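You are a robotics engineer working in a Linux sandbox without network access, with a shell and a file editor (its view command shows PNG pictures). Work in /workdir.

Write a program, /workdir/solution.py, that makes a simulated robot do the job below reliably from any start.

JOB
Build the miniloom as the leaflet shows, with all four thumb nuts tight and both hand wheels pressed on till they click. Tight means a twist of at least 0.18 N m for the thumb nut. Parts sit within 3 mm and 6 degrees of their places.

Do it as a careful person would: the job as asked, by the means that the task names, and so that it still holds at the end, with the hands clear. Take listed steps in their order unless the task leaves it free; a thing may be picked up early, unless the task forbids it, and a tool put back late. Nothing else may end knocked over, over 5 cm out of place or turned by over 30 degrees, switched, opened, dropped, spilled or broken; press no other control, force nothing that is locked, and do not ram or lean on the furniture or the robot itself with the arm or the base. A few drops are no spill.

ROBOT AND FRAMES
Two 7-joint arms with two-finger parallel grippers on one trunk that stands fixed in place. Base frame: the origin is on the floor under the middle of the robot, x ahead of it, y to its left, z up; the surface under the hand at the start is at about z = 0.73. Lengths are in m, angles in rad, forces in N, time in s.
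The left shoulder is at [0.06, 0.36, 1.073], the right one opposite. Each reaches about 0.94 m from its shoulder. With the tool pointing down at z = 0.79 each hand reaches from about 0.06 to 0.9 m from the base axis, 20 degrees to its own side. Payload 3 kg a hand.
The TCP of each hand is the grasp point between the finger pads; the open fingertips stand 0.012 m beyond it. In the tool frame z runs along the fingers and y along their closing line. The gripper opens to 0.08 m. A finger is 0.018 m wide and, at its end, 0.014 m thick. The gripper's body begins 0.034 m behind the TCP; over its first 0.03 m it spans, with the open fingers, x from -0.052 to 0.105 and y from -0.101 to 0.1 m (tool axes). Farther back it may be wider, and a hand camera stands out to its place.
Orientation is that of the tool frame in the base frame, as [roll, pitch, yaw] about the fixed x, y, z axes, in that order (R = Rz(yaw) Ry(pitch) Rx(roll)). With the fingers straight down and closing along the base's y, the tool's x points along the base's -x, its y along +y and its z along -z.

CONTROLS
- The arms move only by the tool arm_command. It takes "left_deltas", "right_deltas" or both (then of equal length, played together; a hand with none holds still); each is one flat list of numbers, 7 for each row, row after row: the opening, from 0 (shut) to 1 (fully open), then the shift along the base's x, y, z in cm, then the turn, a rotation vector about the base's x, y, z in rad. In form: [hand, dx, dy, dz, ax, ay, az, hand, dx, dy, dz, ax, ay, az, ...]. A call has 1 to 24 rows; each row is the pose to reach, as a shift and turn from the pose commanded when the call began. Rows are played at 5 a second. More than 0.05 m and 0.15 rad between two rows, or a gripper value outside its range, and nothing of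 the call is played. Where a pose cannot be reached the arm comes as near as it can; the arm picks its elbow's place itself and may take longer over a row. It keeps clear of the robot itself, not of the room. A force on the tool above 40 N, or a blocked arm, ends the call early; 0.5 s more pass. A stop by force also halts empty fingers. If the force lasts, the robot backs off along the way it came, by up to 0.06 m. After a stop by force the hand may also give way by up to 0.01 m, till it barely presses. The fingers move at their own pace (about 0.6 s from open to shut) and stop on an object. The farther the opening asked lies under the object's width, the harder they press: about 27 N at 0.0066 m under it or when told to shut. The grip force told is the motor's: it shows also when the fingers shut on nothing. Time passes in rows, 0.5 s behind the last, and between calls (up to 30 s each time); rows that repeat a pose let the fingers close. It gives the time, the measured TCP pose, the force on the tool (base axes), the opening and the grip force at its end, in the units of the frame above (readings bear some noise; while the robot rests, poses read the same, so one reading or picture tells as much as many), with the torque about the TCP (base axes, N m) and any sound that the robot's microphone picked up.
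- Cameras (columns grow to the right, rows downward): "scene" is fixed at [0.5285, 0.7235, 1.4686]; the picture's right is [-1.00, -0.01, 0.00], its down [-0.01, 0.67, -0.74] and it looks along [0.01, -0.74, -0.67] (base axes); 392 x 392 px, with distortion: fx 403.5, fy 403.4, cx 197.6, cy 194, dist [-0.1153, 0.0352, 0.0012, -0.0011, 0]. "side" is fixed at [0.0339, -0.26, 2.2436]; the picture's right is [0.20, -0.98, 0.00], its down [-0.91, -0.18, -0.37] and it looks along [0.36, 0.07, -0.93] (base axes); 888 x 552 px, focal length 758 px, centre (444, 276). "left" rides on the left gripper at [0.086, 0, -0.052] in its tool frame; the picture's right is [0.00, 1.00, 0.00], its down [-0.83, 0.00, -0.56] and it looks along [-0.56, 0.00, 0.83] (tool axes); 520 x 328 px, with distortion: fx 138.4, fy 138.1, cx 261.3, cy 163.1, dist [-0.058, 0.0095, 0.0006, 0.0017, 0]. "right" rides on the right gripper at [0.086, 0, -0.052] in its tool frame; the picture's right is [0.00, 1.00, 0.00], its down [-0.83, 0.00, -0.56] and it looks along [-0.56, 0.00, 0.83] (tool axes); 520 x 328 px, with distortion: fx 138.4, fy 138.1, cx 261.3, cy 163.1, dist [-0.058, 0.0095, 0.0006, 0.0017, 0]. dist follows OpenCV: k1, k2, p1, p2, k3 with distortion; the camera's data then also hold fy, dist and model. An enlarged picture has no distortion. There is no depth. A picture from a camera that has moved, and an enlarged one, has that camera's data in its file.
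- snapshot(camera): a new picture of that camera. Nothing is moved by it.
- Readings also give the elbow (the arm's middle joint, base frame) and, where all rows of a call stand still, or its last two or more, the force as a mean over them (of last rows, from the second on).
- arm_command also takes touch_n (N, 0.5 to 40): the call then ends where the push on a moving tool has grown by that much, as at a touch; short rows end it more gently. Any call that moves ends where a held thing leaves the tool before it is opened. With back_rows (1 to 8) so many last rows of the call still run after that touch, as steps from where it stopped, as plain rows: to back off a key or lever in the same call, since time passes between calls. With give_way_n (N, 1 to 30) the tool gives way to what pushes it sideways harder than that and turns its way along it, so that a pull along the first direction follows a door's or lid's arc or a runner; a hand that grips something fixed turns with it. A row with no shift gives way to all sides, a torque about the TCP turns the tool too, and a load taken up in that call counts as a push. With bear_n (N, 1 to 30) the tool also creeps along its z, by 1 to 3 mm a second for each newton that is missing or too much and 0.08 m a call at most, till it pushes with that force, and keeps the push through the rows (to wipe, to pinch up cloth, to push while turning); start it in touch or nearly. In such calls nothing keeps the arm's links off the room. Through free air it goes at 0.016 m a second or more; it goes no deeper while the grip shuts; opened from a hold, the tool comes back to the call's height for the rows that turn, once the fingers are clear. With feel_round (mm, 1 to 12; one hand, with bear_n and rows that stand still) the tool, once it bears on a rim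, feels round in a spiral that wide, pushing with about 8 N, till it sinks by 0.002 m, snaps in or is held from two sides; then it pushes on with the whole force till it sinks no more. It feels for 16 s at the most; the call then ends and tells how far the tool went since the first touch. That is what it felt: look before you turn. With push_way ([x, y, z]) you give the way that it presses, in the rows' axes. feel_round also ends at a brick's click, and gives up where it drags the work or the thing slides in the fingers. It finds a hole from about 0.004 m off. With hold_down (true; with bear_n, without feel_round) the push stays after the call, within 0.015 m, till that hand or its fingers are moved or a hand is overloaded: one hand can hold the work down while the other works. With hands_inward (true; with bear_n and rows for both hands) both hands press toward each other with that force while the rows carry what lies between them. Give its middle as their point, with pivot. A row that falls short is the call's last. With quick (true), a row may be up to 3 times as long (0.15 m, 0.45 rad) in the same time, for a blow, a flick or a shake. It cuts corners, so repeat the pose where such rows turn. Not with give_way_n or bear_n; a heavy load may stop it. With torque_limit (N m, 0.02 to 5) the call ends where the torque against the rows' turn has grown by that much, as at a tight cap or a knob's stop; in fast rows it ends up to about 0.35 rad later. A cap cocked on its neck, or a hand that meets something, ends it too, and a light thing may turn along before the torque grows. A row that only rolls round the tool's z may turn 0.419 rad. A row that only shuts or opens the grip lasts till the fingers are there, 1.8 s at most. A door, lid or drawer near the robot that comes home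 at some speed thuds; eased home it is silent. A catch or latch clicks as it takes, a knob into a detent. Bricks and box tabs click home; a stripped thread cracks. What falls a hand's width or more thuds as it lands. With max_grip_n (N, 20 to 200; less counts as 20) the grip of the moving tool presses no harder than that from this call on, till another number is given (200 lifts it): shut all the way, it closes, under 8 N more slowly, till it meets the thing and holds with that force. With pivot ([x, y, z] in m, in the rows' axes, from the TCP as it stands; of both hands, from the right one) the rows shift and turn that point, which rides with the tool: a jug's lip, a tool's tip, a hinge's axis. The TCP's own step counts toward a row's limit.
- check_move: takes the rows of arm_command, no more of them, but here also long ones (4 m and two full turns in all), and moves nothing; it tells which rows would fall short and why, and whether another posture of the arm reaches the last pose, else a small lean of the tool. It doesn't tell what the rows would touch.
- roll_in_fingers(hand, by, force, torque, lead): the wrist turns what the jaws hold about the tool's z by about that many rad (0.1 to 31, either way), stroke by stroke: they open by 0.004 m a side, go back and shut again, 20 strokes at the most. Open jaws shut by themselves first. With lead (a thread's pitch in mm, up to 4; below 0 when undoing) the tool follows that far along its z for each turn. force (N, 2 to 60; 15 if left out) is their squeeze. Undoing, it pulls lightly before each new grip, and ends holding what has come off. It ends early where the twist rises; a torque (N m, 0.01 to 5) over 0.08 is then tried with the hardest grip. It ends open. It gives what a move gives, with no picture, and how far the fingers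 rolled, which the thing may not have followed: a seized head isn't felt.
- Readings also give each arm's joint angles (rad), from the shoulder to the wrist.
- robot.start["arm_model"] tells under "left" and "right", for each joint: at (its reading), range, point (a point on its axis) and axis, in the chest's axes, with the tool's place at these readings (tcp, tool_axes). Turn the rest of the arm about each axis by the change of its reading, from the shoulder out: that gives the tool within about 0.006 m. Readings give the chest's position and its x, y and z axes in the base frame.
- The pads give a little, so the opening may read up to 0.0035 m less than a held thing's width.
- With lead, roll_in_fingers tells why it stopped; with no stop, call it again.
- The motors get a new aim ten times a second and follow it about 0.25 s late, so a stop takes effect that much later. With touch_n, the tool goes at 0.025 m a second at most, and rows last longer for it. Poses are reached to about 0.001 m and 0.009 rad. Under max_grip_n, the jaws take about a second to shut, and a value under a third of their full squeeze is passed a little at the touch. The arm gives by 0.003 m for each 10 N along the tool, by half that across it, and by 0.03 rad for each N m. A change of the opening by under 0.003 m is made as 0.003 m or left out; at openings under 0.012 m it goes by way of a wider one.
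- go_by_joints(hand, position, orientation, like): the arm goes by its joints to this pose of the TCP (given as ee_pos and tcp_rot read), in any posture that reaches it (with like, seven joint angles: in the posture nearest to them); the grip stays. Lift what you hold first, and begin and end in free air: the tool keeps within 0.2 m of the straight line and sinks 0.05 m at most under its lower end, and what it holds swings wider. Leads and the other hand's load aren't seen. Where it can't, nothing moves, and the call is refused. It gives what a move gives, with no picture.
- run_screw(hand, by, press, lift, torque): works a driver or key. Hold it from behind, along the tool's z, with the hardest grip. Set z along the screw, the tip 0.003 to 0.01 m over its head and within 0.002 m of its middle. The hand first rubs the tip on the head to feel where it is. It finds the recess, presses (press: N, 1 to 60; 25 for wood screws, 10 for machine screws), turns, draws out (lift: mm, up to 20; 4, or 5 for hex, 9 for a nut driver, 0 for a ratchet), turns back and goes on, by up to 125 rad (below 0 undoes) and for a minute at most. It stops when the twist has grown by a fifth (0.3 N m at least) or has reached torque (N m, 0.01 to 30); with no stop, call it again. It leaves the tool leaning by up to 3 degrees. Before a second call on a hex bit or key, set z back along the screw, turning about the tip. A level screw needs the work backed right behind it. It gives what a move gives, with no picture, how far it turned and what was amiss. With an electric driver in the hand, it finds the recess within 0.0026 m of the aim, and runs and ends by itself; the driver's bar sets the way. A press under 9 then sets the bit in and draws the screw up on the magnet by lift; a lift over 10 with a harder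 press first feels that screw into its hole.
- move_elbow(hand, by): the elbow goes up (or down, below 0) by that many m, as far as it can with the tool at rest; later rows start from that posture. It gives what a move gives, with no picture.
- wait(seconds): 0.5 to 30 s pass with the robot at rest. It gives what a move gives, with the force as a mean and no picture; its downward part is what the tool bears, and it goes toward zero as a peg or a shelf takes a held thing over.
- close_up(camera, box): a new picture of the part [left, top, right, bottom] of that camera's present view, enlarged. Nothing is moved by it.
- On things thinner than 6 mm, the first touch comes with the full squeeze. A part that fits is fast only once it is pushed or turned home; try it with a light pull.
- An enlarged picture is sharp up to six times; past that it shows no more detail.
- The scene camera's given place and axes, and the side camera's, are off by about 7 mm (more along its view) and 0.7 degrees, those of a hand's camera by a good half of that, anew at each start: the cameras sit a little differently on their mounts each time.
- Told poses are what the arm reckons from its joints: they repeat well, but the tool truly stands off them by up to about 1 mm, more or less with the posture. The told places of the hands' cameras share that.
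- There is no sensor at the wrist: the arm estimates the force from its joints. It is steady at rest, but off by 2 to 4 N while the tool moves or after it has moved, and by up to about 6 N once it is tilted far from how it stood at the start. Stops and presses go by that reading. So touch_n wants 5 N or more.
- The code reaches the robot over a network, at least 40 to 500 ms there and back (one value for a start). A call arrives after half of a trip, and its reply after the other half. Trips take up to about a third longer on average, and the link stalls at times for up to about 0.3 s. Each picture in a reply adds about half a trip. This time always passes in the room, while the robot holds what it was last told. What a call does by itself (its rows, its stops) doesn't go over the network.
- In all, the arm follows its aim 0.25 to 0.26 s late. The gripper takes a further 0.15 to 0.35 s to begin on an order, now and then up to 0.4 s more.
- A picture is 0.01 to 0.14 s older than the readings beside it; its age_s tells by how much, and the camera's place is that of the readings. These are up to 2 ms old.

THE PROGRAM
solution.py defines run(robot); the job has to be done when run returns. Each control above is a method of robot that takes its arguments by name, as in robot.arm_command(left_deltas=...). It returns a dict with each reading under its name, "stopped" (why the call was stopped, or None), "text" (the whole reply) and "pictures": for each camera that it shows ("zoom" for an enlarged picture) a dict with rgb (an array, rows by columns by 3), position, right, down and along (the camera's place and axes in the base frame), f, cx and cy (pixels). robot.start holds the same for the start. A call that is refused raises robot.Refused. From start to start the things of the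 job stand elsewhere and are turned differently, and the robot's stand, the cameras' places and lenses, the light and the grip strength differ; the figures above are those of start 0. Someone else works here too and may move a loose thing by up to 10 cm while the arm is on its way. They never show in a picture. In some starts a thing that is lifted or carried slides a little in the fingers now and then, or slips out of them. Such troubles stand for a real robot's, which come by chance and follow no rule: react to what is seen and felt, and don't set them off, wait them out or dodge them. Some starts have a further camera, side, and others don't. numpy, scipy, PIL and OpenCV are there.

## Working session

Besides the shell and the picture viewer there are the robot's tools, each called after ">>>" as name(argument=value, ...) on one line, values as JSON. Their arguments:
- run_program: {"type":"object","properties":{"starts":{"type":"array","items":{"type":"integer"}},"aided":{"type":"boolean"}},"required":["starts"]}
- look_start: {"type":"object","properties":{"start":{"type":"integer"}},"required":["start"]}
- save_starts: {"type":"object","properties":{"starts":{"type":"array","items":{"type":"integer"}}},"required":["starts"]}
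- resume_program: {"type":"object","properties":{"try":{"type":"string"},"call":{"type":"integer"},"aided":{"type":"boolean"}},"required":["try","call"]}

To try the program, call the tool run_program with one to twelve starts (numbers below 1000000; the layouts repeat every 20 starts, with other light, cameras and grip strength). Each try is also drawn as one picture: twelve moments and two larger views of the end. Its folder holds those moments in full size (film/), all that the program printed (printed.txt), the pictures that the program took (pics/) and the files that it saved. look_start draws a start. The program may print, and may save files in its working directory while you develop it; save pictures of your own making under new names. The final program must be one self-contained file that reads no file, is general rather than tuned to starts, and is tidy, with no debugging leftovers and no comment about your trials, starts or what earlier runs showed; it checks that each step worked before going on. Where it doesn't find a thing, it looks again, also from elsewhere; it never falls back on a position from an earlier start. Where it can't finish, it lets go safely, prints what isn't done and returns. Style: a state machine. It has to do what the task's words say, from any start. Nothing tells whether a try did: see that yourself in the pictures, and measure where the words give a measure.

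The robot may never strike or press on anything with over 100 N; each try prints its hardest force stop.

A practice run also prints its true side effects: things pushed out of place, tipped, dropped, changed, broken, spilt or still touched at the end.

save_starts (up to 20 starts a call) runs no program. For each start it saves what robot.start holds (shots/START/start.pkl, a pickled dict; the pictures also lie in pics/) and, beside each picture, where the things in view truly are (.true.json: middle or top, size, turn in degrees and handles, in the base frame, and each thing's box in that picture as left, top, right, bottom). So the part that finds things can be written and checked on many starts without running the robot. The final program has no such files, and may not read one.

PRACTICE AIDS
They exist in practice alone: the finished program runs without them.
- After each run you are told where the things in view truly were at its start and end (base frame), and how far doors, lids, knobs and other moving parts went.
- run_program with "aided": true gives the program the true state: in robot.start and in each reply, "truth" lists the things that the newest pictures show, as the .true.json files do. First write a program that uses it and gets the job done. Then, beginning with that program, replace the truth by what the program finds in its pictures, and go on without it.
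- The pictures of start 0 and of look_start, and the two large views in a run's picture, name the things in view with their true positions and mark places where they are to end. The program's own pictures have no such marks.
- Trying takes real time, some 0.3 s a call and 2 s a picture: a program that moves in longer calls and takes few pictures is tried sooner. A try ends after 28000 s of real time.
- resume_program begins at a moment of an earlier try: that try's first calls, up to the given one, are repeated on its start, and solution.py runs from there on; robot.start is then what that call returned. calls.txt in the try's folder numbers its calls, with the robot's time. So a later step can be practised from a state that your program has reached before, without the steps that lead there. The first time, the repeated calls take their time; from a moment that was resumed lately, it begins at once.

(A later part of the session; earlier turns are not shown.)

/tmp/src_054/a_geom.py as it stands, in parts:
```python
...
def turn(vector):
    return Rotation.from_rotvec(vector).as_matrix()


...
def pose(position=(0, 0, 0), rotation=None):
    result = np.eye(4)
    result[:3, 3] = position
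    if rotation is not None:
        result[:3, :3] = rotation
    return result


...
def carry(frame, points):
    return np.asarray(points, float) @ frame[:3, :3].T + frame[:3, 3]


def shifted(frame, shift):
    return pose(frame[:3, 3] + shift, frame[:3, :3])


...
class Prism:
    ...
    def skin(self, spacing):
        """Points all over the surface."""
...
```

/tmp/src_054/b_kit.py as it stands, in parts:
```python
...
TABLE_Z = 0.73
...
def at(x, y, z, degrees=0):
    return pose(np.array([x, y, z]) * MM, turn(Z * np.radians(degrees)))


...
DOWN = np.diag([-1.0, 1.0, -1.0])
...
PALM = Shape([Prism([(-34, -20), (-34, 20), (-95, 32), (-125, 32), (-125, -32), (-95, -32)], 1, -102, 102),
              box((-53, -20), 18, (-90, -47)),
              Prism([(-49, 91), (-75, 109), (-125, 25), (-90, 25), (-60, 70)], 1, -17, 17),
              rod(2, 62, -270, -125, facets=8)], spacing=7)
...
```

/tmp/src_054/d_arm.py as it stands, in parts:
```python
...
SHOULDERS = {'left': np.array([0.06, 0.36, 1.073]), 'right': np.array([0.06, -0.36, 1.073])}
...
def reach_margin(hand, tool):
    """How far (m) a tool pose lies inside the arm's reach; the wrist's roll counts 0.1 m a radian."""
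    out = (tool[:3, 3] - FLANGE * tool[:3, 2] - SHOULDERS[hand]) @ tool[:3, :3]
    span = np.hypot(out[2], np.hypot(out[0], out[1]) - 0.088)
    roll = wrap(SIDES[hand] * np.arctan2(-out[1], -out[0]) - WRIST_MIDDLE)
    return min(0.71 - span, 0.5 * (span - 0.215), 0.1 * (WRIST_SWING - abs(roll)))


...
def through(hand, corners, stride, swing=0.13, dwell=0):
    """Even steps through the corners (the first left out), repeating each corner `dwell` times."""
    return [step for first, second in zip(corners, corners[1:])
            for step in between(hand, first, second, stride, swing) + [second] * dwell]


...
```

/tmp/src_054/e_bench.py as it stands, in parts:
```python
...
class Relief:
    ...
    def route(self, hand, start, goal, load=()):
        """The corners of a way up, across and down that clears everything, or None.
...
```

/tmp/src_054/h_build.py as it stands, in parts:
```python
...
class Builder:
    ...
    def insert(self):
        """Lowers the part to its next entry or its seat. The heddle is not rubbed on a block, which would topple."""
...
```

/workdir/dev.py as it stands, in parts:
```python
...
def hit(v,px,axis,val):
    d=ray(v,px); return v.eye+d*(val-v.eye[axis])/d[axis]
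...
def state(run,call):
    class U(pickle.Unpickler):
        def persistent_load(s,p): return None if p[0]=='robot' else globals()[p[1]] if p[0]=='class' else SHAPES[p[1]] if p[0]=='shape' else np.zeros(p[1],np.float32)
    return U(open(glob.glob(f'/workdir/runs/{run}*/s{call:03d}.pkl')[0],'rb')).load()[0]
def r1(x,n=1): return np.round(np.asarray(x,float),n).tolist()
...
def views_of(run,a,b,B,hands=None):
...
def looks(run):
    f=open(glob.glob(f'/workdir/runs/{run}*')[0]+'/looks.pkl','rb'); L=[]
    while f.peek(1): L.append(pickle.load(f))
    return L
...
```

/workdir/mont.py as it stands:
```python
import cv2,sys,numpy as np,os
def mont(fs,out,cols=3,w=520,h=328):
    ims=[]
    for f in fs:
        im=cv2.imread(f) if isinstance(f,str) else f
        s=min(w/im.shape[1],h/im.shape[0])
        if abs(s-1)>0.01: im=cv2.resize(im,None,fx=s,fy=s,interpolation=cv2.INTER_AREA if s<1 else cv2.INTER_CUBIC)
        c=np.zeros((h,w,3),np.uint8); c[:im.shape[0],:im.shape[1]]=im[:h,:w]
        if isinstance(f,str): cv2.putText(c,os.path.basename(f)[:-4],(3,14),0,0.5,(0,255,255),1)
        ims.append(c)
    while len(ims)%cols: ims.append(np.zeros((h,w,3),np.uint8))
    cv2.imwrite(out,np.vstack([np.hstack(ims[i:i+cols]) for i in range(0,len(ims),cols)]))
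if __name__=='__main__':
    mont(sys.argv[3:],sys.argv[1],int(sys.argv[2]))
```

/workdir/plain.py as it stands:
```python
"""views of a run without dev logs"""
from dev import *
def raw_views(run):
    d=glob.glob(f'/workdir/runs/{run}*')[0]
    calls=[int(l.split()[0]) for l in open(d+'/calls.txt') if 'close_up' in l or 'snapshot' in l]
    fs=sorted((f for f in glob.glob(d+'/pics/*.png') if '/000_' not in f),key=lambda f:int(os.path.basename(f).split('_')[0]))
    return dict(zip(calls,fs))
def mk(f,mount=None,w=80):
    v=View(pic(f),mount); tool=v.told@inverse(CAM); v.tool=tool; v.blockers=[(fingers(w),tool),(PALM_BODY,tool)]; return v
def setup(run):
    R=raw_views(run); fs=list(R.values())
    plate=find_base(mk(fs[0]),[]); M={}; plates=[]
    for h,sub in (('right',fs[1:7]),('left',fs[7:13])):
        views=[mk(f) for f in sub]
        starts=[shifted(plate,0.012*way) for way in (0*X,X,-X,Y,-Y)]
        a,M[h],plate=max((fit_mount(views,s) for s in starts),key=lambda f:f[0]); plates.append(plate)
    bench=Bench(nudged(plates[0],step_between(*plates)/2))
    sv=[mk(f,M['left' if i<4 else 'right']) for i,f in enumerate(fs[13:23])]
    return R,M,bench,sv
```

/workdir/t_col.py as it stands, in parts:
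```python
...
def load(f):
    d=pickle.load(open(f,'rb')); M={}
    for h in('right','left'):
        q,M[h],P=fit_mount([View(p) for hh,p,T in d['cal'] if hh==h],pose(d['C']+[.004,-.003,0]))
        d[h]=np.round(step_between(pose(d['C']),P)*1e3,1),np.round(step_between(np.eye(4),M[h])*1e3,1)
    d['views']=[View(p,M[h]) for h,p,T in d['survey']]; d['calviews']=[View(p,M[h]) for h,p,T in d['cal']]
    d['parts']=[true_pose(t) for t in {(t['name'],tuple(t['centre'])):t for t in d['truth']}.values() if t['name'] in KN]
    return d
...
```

View /tmp/m1.png

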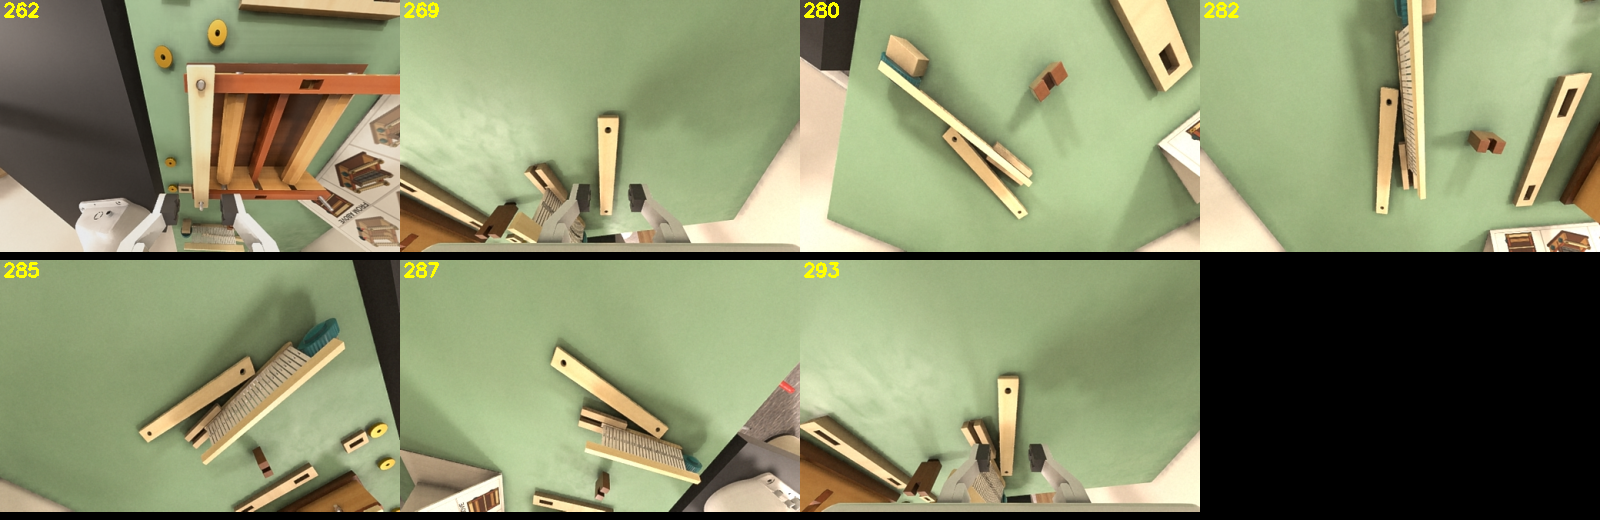

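View /tmp/m2.png

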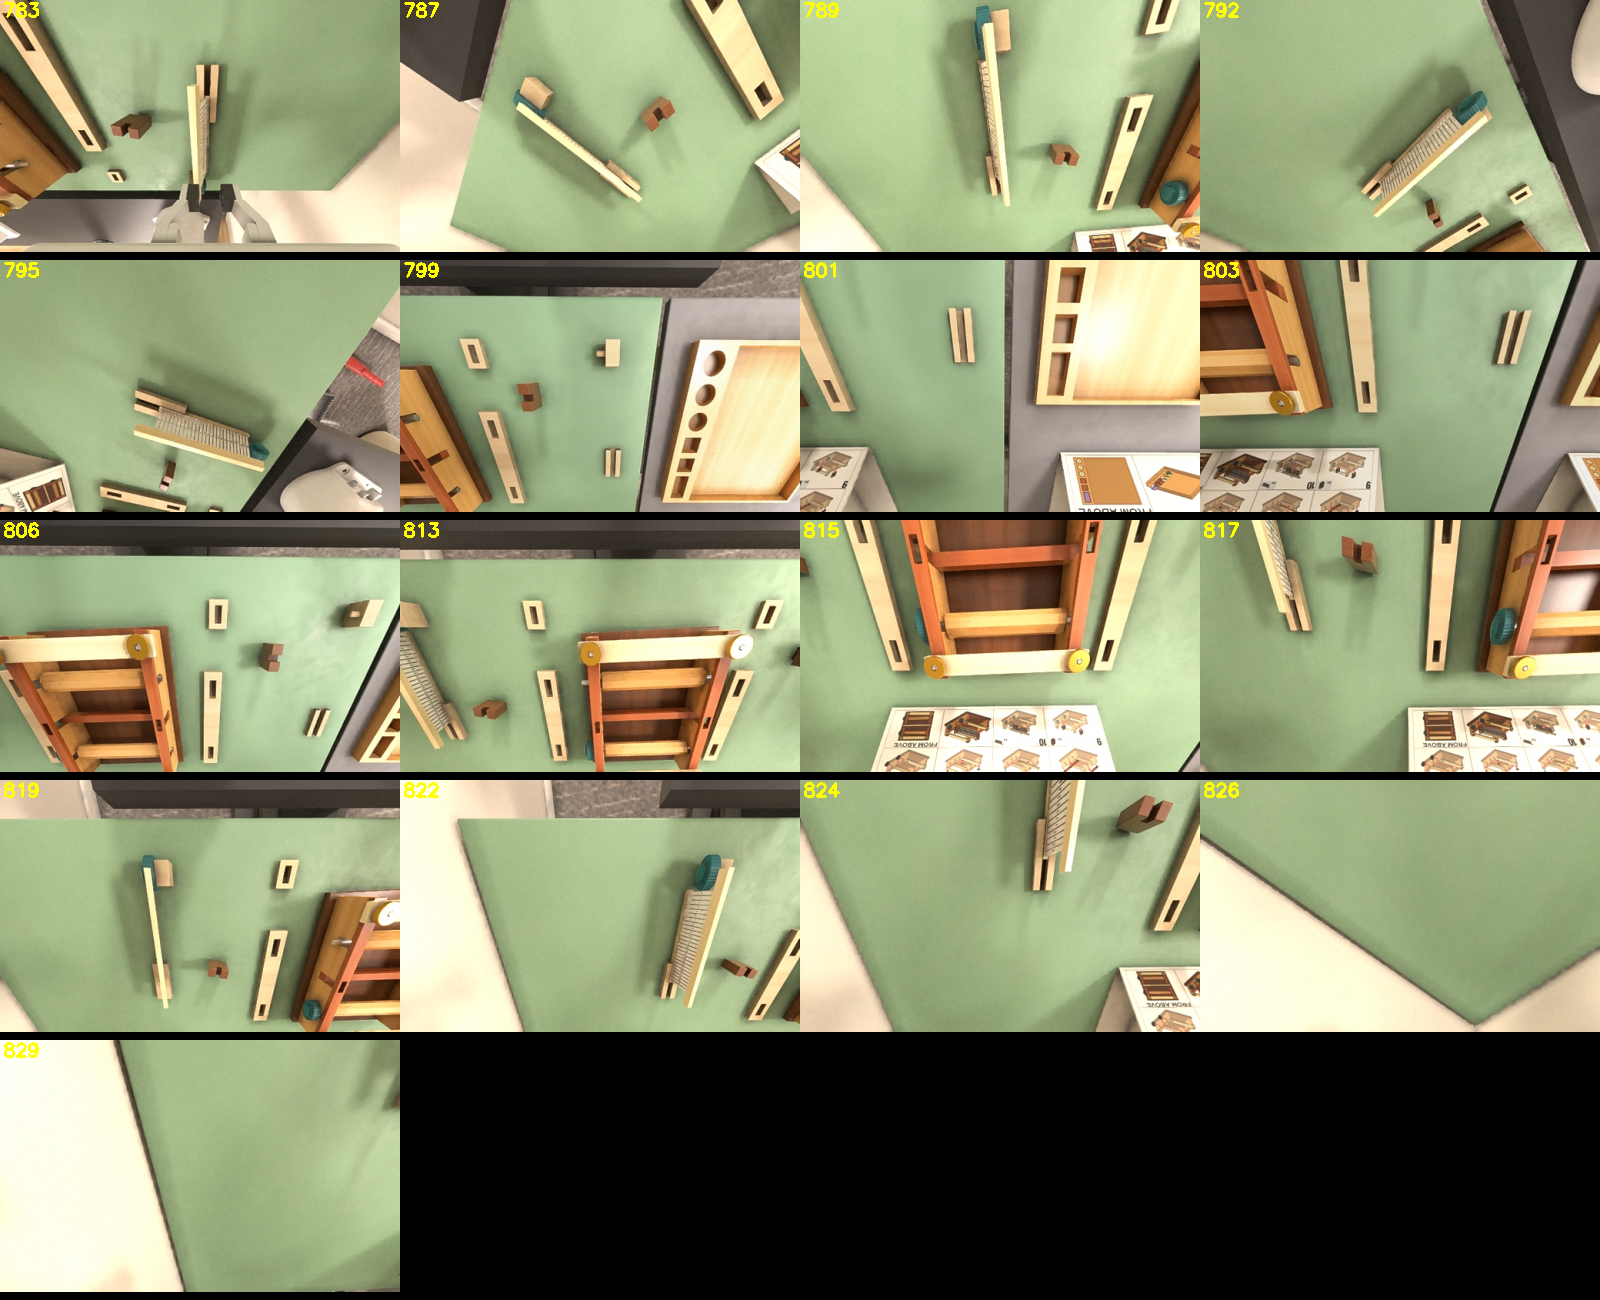

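```bash
cd /workdir; cat > /tmp/w.py <<'E'
from dev import *
B=state('054_start487',832); a=B.arms['right']; O=B.bench.origin[:3,3]; print('origin',r1(O*1e3))
print('after stop',r1((a.pose[:3,3]-O)*1e3),r1(a.pose[:3,:3],2),r1(a.force),'palm min y',r1((carry(a.pose,PALM.skin)-O)[:,1].min()*1e3))
B=state('054_start487',826); print(B.leads); c=B.leads[0]
for yaw in (0.9,.1,-.8,-1.9):
    sw=turn(Z*yaw*-1)@turn(Y*-.15); tool=pose(np.r_[c[:2],TABLE_Z]+sw@(-.07,0,.33),sw@DOWN)@at(-86,0,52)
    print(yaw,r1((tool[:3,3]-O)*1e3),'palm min y',r1((carry(tool,PALM.skin)-O)[:,1].min()*1e3),reach_margin('right',tool))
import pickle
f=open('runs/054_start487/looks.pkl','rb')
while f.peek(1):
    n,meta,mount,tool,w=pickle.load(f)
    if 822<=n<=832: print(n,r1((tool[:3,3]-O)*1e3),r1(tool[:3,0],2),'palm min y',r1((carry(tool,PALM.skin)-O)[:,1].min()*1e3))
E
python3 /tmp/w.py; sed -n 1,326p src/g_find.py
```

```text
origin [405.0, -34.7, 750.0]
after stop [132.8, -666.3, 262.9] [[-0.99, 0.04, 0.15], [0.03, 1.0, -0.03], [-0.15, -0.03, -0.99]] [0.1, 0.3, -2.2] palm min y -767.7
[array([ 0.56524127, -0.73090327,  0.81427915])]
0.9 [144.2, -676.1, 257.3] palm min y -753.2 0.14319730909120554
0.1 [134.6, -693.7, 257.3] palm min y -796.9 0.1463810387551293
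-0.8 [142.3, -714.7, 257.3] palm min y -821.8 0.15887304870356644
-1.9 [168.5, -720.6, 257.3] palm min y -838.7 0.09258678979686921
824 [-44.1, -539.6, 288.2] [-1.0, -0.0, -0.0] palm min y -641.9
826 [155.4, -459.6, 287.5] [-1.0, -0.0, -0.0] palm min y -561.8
828 [144.6, -676.8, 257.2] [-0.61, 0.78, -0.15] palm min y -753.9
831 [132.9, -665.6, 262.7] [-0.98, 0.11, -0.16] palm min y -768.0


# ---------------------------------------------------------------- finding things

SURE, LIKELY, DOUBTFUL = 0.75, 0.62, 0.4
FAINT_EDGES = 0.09


def redness(view, points):
    """The red tint at the points (the table has none), and whether the view takes them in."""
    pixels, inside = view.project(points)
    return sample(view.tint[..., 0], pixels.reshape(len(points), -1, 2)).reshape(inside.shape), inside


def find_leaflet(views, origin):
    """The leaflet behind the plate, by the outline of its foot against the table."""
    def band(inset):
        foot = [(inset, y, 0) for y in np.linspace(-190, 190, 12)]
        return np.array(foot + [(0.42 * z, s * (210 - inset), z) for s in BOTH for z in range(15, 90, 15)]) * MM

    places = np.mgrid[0.16:0.27:0.005, -0.2:0.2:0.007, 0:1].reshape(3, -1).T + origin[:3, 3] - PLATE * MM * Z
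    rated = []
    for yaw in range(-9, 10):
        score = 0
        for view, sign in itertools.product(views, BOTH):
            red, inside = redness(view, places[:, None] + carry(at(0, 0, 0, yaw), band(6 * sign)))
            score = score + sign * (np.sign(red - 0.13) * inside).sum(1)
        rated.append((score.max(), pose(places[score.argmax()]) @ at(0, 0, 0, yaw)))
    return Body('leaflet', max(rated, key=lambda pair: pair[0])[1])


def density(tint, kind):
    """How usual the tints are for a kind of thing. All but the table may glare."""
    def hump(name):
        centre, spread = np.float32(COLOURS.get(name, COLOURS['other']))
        return (1 + (((tint - centre) / spread) ** 2).sum(-1) / 4) ** -3.5 / spread.prod()

    return hump('table') if kind == 'table' else hump(kind.split()[-1]) + 0.03 * hump('glare')


class Backdrop:
    """What a view shows of the known bodies: for each pixel their height, and how usual its colour is for them."""

    def __init__(self, view, bodies):
        self.view = view
        self.height, self.usual = np.zeros(view.rgb.shape[:2], np.float32), density(view.tint, 'other')
        for shape, frame in view.blockers:
            self.height = np.maximum(self.height, view.heights(shape, frame))
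        for body in bodies:
            self.add(body)

    def add(self, body):
        heights = self.view.heights(*body)
        nearer = heights > self.height
        self.height[nearer], self.usual[nearer] = heights[nearer], density(self.view.tint[nearer], body.kind)

    def evidence(self, kind, pixels=...):
        """From -1 to 1: how much better the pixels' colours suit a part of this kind than what is known."""
        own = density(self.view.tint[pixels], kind)
        usual = self.usual[pixels] + 0.15 * density(self.view.tint[pixels], 'other')
        return (own - usual) / (own + usual)


class Volume:
    """The evidence for a kind of part in a grid of cells over the table, and a search for the poses that suit it."""

    CELL = 2.5 * MM

    def __init__(self, kind, backdrops, low, high, upright):
        self.shape, self.corner, self.upright = SHAPES[kind], np.r_[low, TABLE_Z - 2 * self.CELL], upright
        height = np.ptp(self.shape.corners[:, 2]) if upright else 0.17
        size = np.int32(np.r_[np.subtract(high, low), height + 6 * self.CELL] / self.CELL)
        total, count = np.zeros((2, *size[::-1]), np.float32)
        for backdrop in backdrops:
            view, evidence = backdrop.view, backdrop.evidence(kind)
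            layers = np.dstack([np.minimum(evidence, 2 * evidence), 2 - backdrop.height])
            lens = np.vstack([np.c_[np.diag(view.focal), view.centre], Z]) @ view.camera[:3, :3].T
            for level in range(size[2]):
                origin = self.corner + level * self.CELL * Z
                seen = cv2.warpPerspective(layers, lens @ np.c_[self.CELL * X, self.CELL * Y, origin - view.eye],
                                           size[:2].tolist(), flags=cv2.WARP_INVERSE_MAP | cv2.INTER_NEAREST)
                shown = 2 - seen[..., 1] < origin[2]
                total[level] += seen[..., 0] * shown
                count[level] += shown
        self.cells = np.where(count > 0, np.maximum(total / (count + 0.3), -1), np.float32(-0.5)).T
        self.random = np.random.default_rng(0)
        margin = 7 * MM
        points = self.random.uniform(self.shape.corners.min(0) - margin, self.shape.corners.max(0) + margin, (3000, 3))
        depth = self.shape.distance(points)
        self.inside, self.shell = points[depth < 0][:100], points[(depth > 3 * MM) & (depth < margin)][:100]

    def index(self, points):
        cells = np.clip(np.round((points - self.corner) / self.CELL), 0, np.subtract(self.cells.shape, 1))
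        return tuple(np.moveaxis(cells.astype(int), -1, 0))

    def points_from(self, evidence):
        return self.corner + self.CELL * np.argwhere(self.cells >= evidence)

    def score(self, rotations, places):
        inside, shell = (self.cells[self.index(points @ rotations.swapaxes(1, 2) + places[:, None])].mean(1)
                         for points in (self.inside, self.shell))
        return inside - 0.5 * shell

    def climb(self, likely):
        """Random poses on the likely points, the best of them improved step by step: (score, pose), best first."""
        random, upright = self.random, self.upright
        draws, kept = (4000, 60) if upright else (10000, 150)
        lies = Rotation.create_group('O').as_matrix()[random.integers(24, size=draws)]
        rotations = turn(np.outer(random.uniform(0, 2 * np.pi, draws), Z))
        if not upright:
            rotations = turn(random.normal(0, 0.5, (draws, 3)) * random.random((draws, 1))) @ rotations @ lies
        places = random.choice(likely, draws) - (rotations @ random.choice(self.inside, draws)[..., None])[..., 0]
        if upright:
            places[:, 2] = TABLE_Z - self.shape.corners[:, 2].min()
        scores = self.score(rotations, places)
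        best = np.argsort(-scores)[:kept]
        scores, rotations, places = scores[best], rotations[best], places[best]
        middle, spread = self.inside.mean(0), self.inside.var(0)
        for stride in np.geomspace(6, 0.7, 60 if upright else 200) * MM:
            shifts, turns = random.normal(0, stride, (2, kept, 3)) * (random.random((2, kept, 3)) < 0.6)
            if upright:
                shifts[:, 2] = turns[:, :2] = 0
            turned = rotations @ turn(0.7 * turns / np.sqrt(spread.sum() - spread))
            moved = places + shifts + (rotations - turned) @ middle
            tried = self.score(turned, moved)
            better = tried > scores
            scores[better], rotations[better], places[better] = tried[better], turned[better], moved[better]
        return [(scores[i], pose(places[i], rotations[i])) for i in np.argsort(-scores)]

    def candidates(self):
        """A few unlike poses at the likeliest place, which is then struck out."""
        likely = self.points_from(min(0.5 * self.cells.max(), self.cells.max()))
        climbed, frames = self.climb(likely), []
        if not self.upright:
            nearest = np.argsort(self.shape.distance(carry(inverse(climbed[0][1]), likely)))[:20 * len(self.shape.skin)]
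            climbed = sorted(climbed + self.climb(likely[nearest]), key=lambda pair: -pair[0])
        middle = carry(climbed[0][1], self.inside.mean(0))
        for score, frame in climbed:
            near = length(carry(frame, self.inside.mean(0)) - middle) < 0.03
            if score > max(climbed[0][0] - 0.3, 0.3) and near and all(
                    np.abs(frame[:3, 2] - other[:3, 2]).max() > 0.3 or abs(frame[:3, 0] @ other[:3, 0]) < 0.95
                    or length(frame[:3, 3] - other[:3, 3]) > 7 * MM for other in frames):
                frames.append(frame)
        likely = self.points_from(0.01)
        self.cells[self.index(likely[self.shape.distance(carry(inverse(climbed[0][1]), likely)) < 6 * MM])] = 0
        return frames[:4 if self.upright else 12]


class Sighting:
    """A part's pose as the pictures give it, and how sure that is (about 0 to 1)."""

    def __init__(self, found, support, allowance):
        self.frame, self.fit, self.support = found.frame, found, support
        self.sure = 0.5 * found.quality + 0.25 * found.weakest + 0.25 * support + allowance


class Scene:
    """Some views, and the bodies in them that are already known."""

    def __init__(self, views, table, known):
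        self.views, self.known = views, list(known)
        self.backdrops = [Backdrop(view, [table] + self.known) for view in views]

    def add(self, body):
        self.known.append(body)
        for backdrop in self.backdrops:
            backdrop.add(body)

    def nearest(self, point):
        return sorted(self.views, key=lambda view: length(view.eye - point) - view.project(point)[1])[:4]

    def support(self, kind, frame):
        """The mean evidence of the pixels that a part would take up."""
        views = self.nearest(frame[:3, 3])
        evidence = np.concatenate([backdrop.evidence(kind, backdrop.view.heights(SHAPES[kind], frame) > backdrop.height)
                                   for backdrop in self.backdrops if backdrop.view in views])
        return evidence.sum() / (len(evidence) + 100)

    def locate(self, kind, frame, spread):
        """Fits a part near `frame`, within `spread` mm. If it lies level, or is seen from one side only,
        just its place and turn on the table are fitted."""
        planar = np.abs(frame[2, :3]).max() > 0.9999 or len(self.views) < 3
        axes = np.eye(3) if planar else frame[:3, :3]
        reach = np.ptp(carry(frame, SHAPES[kind].corners) @ axes, axis=0) / 2
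        swing = np.degrees(1.5 * spread * MM / np.sqrt(reach @ reach - reach ** 2))
        freedom = np.r_[spread, spread, spread, swing] * ((1, 1, 0.1, 1e-3, 1e-3, 1) if planar else 1)
        found = fit([(SHAPES[kind], ALONE)], frame, self.nearest(frame[:3, 3]), self.known, freedom,
                    np.geomspace(0.8 * spread, 1.5, 5 if planar else 8), axes, slack=0.6 if len(self.views) < 3 else 1.2)
        collar_up = kind == 'nut' and found.frame[2, 2] < -0.9
        return Sighting(found, self.support(kind, found.frame), FAINT_EDGES * collar_up)

    def at_rest(self, kind, frame, spread):
        """A sighting near `frame`, laid flat if it nearly is. It is the less sure the more it floats or sinks in."""
        sighting = self.locate(kind, frame, spread)
        flat = settled(kind, sighting.frame)
        if length(flat[2] - sighting.frame[2]) > 0.03 or abs(flat[2, 3] - sighting.frame[2, 3]) > MM:
            sighting = self.locate(kind, flat, 3)
        sighting.frame = settled(kind, sighting.frame)
        skin = Body(kind, sighting.frame).skin
        gaps = [max(body.shape.distance(carry(inverse(body.frame), skin)).min(), 0) for body in self.known]
        sighting.sure -= np.clip(0.05 * (abs(min(gaps + [skin[:, 2].min() - TABLE_Z])) / MM - 1.5), 0, 0.3)
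        return sighting

    def tip_shows(self, frame):
        """The evidence for bright metal, and for its outline, where a beam in this pose has its long tip."""
        outline = fit([(BEAM_TIP, ALONE)], frame, self.nearest(frame[:3, 3]),
                      self.known + [(SHAPES['beam'], frame @ at(0, 0, 0, 180))], (1, 1, 0.5, 0.1, 0.1, 0.1), (1.5, 1))
        points, evidence = carry(frame, np.outer([103, 105, 107], X * MM)), []
        for backdrop in self.backdrops:
            pixels, inside = backdrop.view.project(points)
            if backdrop.view in self.nearest(frame[:3, 3]) and inside.all():
                pixels = tuple(np.int32(np.round(pixels)).T[::-1])
                if (backdrop.height[pixels] < points[:, 2]).all():
                    evidence.append(backdrop.evidence('rail', pixels).mean())
        return outline.quality + 0.5 * np.median(evidence or 0)

    def right_way_round(self, kind, sighting):
        """The sighting, or a surer one with the part turned over where it lies."""
        frame, shape = sighting.frame, SHAPES[kind]
        if kind == 'beam':
            return self.at_rest(kind, max((frame, frame @ at(0, 0, 0, 180)), key=self.tip_shows), 4)
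        if on_peg(kind, frame):
            return sighting if frame[1, 0] < 0 else self.at_rest(kind, frame @ at(4, 0, 0, 180), 4)
        middle, rivals = pose(shape.skin.mean(0)), []
        for rotation in (X / 2,) if kind in ('keeper', 'rail') else (X, Y, Z):
            turned = frame @ middle @ pose(rotation=turn(np.pi * rotation)) @ inverse(middle)
            rise = carry(frame, shape.corners)[:, 2].min() - carry(turned, shape.corners)[:, 2].min()
            rivals.append(self.at_rest(kind, shifted(turned, rise * Z), 5))
        rival = max(rivals, key=lambda other: other.sure)
        return rival if rival.sure > sighting.sure + 0.015 else sighting

    def best_of(self, kind, frames, upright):
        """The surest sighting from any of these poses that does not run into a known body, or None."""
        def surest(sightings):
            return max((sighting for sighting in sightings if not overlaps(Body(kind, sighting.frame), self.known)),
                       key=lambda sighting: sighting.sure, default=None)

        best = surest(self.at_rest(kind, frame, 7) for frame in frames)
        if best and np.abs(best.frame[2, :3]).max() < 0.999:
            best = surest([best, self.at_rest(kind, laid_flat(kind, best.frame), 5)])
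        return self.right_way_round(kind, best) if best and (kind in ('beam', 'wheel') or not upright) else best


def find_parts(bench, views, low, high, guesses, upright):
    """Adds to the bench the missing parts that the views show at the guessed poses or within the bounds,
    the large and the clear ones first. Returns the places that are worth a closer look."""
    scene, leads = Scene(views, bench.table, bench.bodies()), {}
    low, high = np.maximum(low, bench.low - 0.03), np.minimum(high, bench.high + 0.06)

    def tries(kind):
        yield from ([frame] for other, frame in guesses if other == kind)
        volume = Volume(kind, scene.backdrops, low, high, upright)
        yield from (volume.candidates() for _ in range(bench.unfound(kind) + 3))

    for bar, kind in itertools.product((SURE, LIKELY), sorted(SEATS, key=lambda kind: -len(SHAPES[kind].skin))):
        for frames in tries(kind) if bench.unfound(kind) else ():
            sighting = scene.best_of(kind, frames, upright)
            if sighting and sighting.sure > bar:
                bench.loose.append(Body(kind, sighting.frame))
                scene.add(bench.loose[-1])
                if not bench.unfound(kind):
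                    break
            elif sighting and bar == LIKELY and sighting.sure > leads.get(kind, (DOUBTFUL,))[0]:
                leads[kind] = sighting.sure, sighting.frame[:3, 3]
    return [place for kind, (_, place) in leads.items() if bench.unfound(kind)]


def laid_level(kind, frame):
    """The pose tilted about the part's middle till a face is level, the angle of that tilt, and the gap to the table."""
    middle = pose(SHAPES[kind].skin.mean(0))
    face = np.argmax(np.abs(frame[2, :3]))
    tilt = Rotation.align_vectors([Z], [frame[:3, face] * np.sign(frame[2, face])])[0].as_rotvec()
    flat = nudged(frame @ middle, np.r_[0, 0, 0, tilt]) @ inverse(middle)
    return flat, length(tilt), carry(flat, SHAPES[kind].corners)[:, 2].min() - TABLE_Z


def settled(kind, frame):
    """The most nearly upright of the poses that look alike; one that all but lies flat is laid flat."""
    alike = {'keeper': 180, 'rail': 180, 'beam': 45, 'wheel': 1}.get(kind, 360)
    frame = max((frame @ pose(rotation=turn(X * np.radians(roll))) for roll in range(0, 360, alike)),
                key=lambda rolled: rolled[2, 2])
    (flat, tilt, gap), corners = laid_level(kind, frame), SHAPES[kind].corners
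    if gap < 1.5 * MM and (tilt < 0.3 or kind == 'beam'):
        return shifted(flat, -gap * Z)
    return flat if length(carry(flat, corners) - carry(frame, corners)).max() < 2 * MM else frame


def laid_flat(kind, frame):
    """The pose that a part takes if it drops onto the table without turning over."""
    flat, _, gap = laid_level(kind, frame)
    return settled(kind, shifted(flat, -gap * Z))


def fit_loom(bench, views, spread, plate):
    """Fits the plate together with the parts that sit firmly on it, from several starts if the first fits badly."""
    firm = [part for part in bench.fitted if part.kind in ('frame', 'keeper', 'block')]
    members = [(bench.plate.shape, ALONE)] + [(part.shape, part.seat) for part in firm]
    others = [body for body in bench.bodies(bench.plate, *firm) if length(body.centre - bench.plate.centre) < 0.22]

    def attempt(shift):
        start = shifted(plate, shift * MM)
        return fit(members, start, views, others, (spread, spread, 1, 0.2, 0.2, spread / 3),
                   np.geomspace(spread, 1, 6), expected=levelled(start))

    best = attempt(0 * X)
    if best.merit < 1.2:
        rival = max((attempt(far * way) for far in (6, -6, 13, -13) for way in (X, Y)), key=lambda found: found.merit)
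        best = rival if rival.merit > best.merit + 0.15 else best
    return best


def find_base(view, known):
    """The base plate as one view gives it, or None."""
    scene = Scene([view], Body('table', pose((0.47, 0.1, TABLE_Z))), known)
    frames = Volume('base', scene.backdrops, (0.2, -0.45), (0.9, 0.4), True).candidates()
    sighting = max((scene.locate('base', start, 20) for frame in frames for start in (frame, pose(frame[:3, 3]))),
                   key=lambda found: found.sure, default=None)
    if sighting is None or sighting.support < 0.4:
        return None
    return levelled(sighting.frame if sighting.frame[0, 0] > 0 else sighting.frame @ at(0, 0, 0, 180))


def levelled(plate):
    return pose((*plate[:2, 3], TABLE_Z + PLATE * MM), turn(Z * np.arctan2(plate[1, 0], plate[0, 0])))
```

```bash
cd /workdir && cat > /tmp/w2.py <<'E'
from dev import *
import pickle
B=state('054_start487',826); O=B.bench.origin[:3,3]; c=B.leads[0]
f=open('runs/054_start487/looks.pkl','rb')
while f.peek(1):
    n,meta,mount,tool,w=pickle.load(f)
    if n==831: start=tool
arm=B.arms['right']; arm.pose=start
sw=turn(Z*.8)@turn(Y*-.15); tool=pose(np.r_[c[:2],TABLE_Z]+sw@(-.07,0,.33),sw@DOWN)@at(-86,0,52)
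ease=SHOULDERS['right']+.45*X-tool[:3,3]
def ok(place):
    way=reach_margin('right',place)>.015 and B.route(arm,start,place); return way and way[-2][2,3]<TABLE_Z+.48
goal=next(filter(ok,[shifted(tool,s*ease) for s in np.linspace(0,1,30)])); way=B.route(arm,start,goal)
for i,p in enumerate(through('right',[start,*way[:-1]],.045,dwell=1)):
    P=carry(p,PALM.skin)-O; k=P[:,1].argmin(); print(i+1,r1((p[:3,3]-O)*1e3,0),r1(p[:3,0],2),'min y',r1(P[k]*1e3,0),r1(PALM.skin[k]*1e3,0))
E
python3 /tmp/w2.py; python3 - <<'E'
import sys; sys.path.insert(0,'/workdir')
from plain import *
R=raw_views('054_start487')
for c in (822,787): 
    v=mk(R[c]); print(c,v.rgb.shape); cv2.imwrite(f'/tmp/v{c}.png',cv2.imread(R[c]))
E
```

```text
1 [133.0, -666.0, 263.0] [-0.98, 0.11, -0.16] min y [136.0, -768.0, 301.0] [-20.0, -102.0, -34.0]
2 [133.0, -666.0, 263.0] [-0.98, 0.11, -0.16] min y [136.0, -768.0, 301.0] [-20.0, -102.0, -34.0]
3 [133.0, -665.0, 263.0] [-0.99, -0.01, -0.15] min y [109.0, -767.0, 295.0] [20.0, -102.0, -34.0]
4 [134.0, -664.0, 264.0] [-0.98, -0.12, -0.14] min y [97.0, -770.0, 384.0] [32.0, -102.0, -125.0]
5 [134.0, -664.0, 264.0] [-0.96, -0.23, -0.14] min y [110.0, -773.0, 385.0] [32.0, -102.0, -125.0]
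6 [135.0, -663.0, 265.0] [-0.93, -0.34, -0.13] min y [124.0, -775.0, 385.0] [32.0, -102.0, -125.0]
7 [136.0, -663.0, 265.0] [-0.89, -0.44, -0.13] min y [137.0, -775.0, 385.0] [32.0, -102.0, -125.0]
8 [136.0, -662.0, 265.0] [-0.83, -0.54, -0.14] min y [150.0, -774.0, 385.0] [32.0, -102.0, -125.0]
9 [137.0, -662.0, 266.0] [-0.77, -0.63, -0.14] min y [163.0, -772.0, 385.0] [32.0, -102.0, -125.0]
10 [137.0, -661.0, 266.0] [-0.69, -0.71, -0.15] min y [175.0, -768.0, 385.0] [32.0, -102.0, -125.0]
11 [137.0, -661.0, 266.0] [-0.69, -0.71, -0.15] min y [175.0, -768.0, 385.0] [32.0, -102.0, -125.0]
822 (327, 520, 3)
787 (327, 520, 3)
```

View /tmp/v822.png

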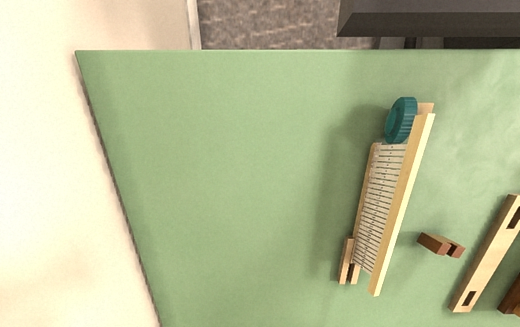

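```bash
cd /workdir && cat > /tmp/w3.py <<'E'
from dev import *
B=state('054_start487',826); O=B.bench.origin[:3,3]
v=views_of('054_start487',823,824,B)[0]
row=v.rgb[25].mean(1); print([(i,int(row[i])) for i in range(182,208)])
print('floor edge',r1((hit(v,(201.5,25),2,0)-O)*1e3),'skirting top if z=.08',r1((hit(v,(188,25),2,.08)-O)*1e3),'table edge',r1((hit(v,(118,190),2,TABLE_Z)-O)*1e3))
E
python3 /tmp/w3.py; grep -l "force on the tool passed" runs/*/printed.txt | tail -20
```

```text
[(182, 194), (183, 194), (184, 193), (185, 192), (186, 192), (187, 177), (188, 153), (189, 169), (190, 209), (191, 218), (192, 205), (193, 204), (194, 203), (195, 193), (196, 184), (197, 184), (198, 179), (199, 108), (200, 99), (201, 105), (202, 98), (203, 96), (204, 99), (205, 99), (206, 101), (207, 109)]
floor edge [-444.6, -743.0, -750.0] skirting top if z=.08 [-422.0, -767.8, -670.0] table edge [-80.0, -754.9, -20.0]
runs/008_start3/printed.txt
runs/029_start61/printed.txt
runs/029_start67/printed.txt
runs/033_start101/printed.txt
runs/033_start107/printed.txt
runs/033_start116/printed.txt
runs/034_start143/printed.txt
runs/043_start357/printed.txt
runs/047_start450/printed.txt
runs/051_start463/printed.txt
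runs/053_start487/printed.txt
runs/054_start487/printed.txt
```

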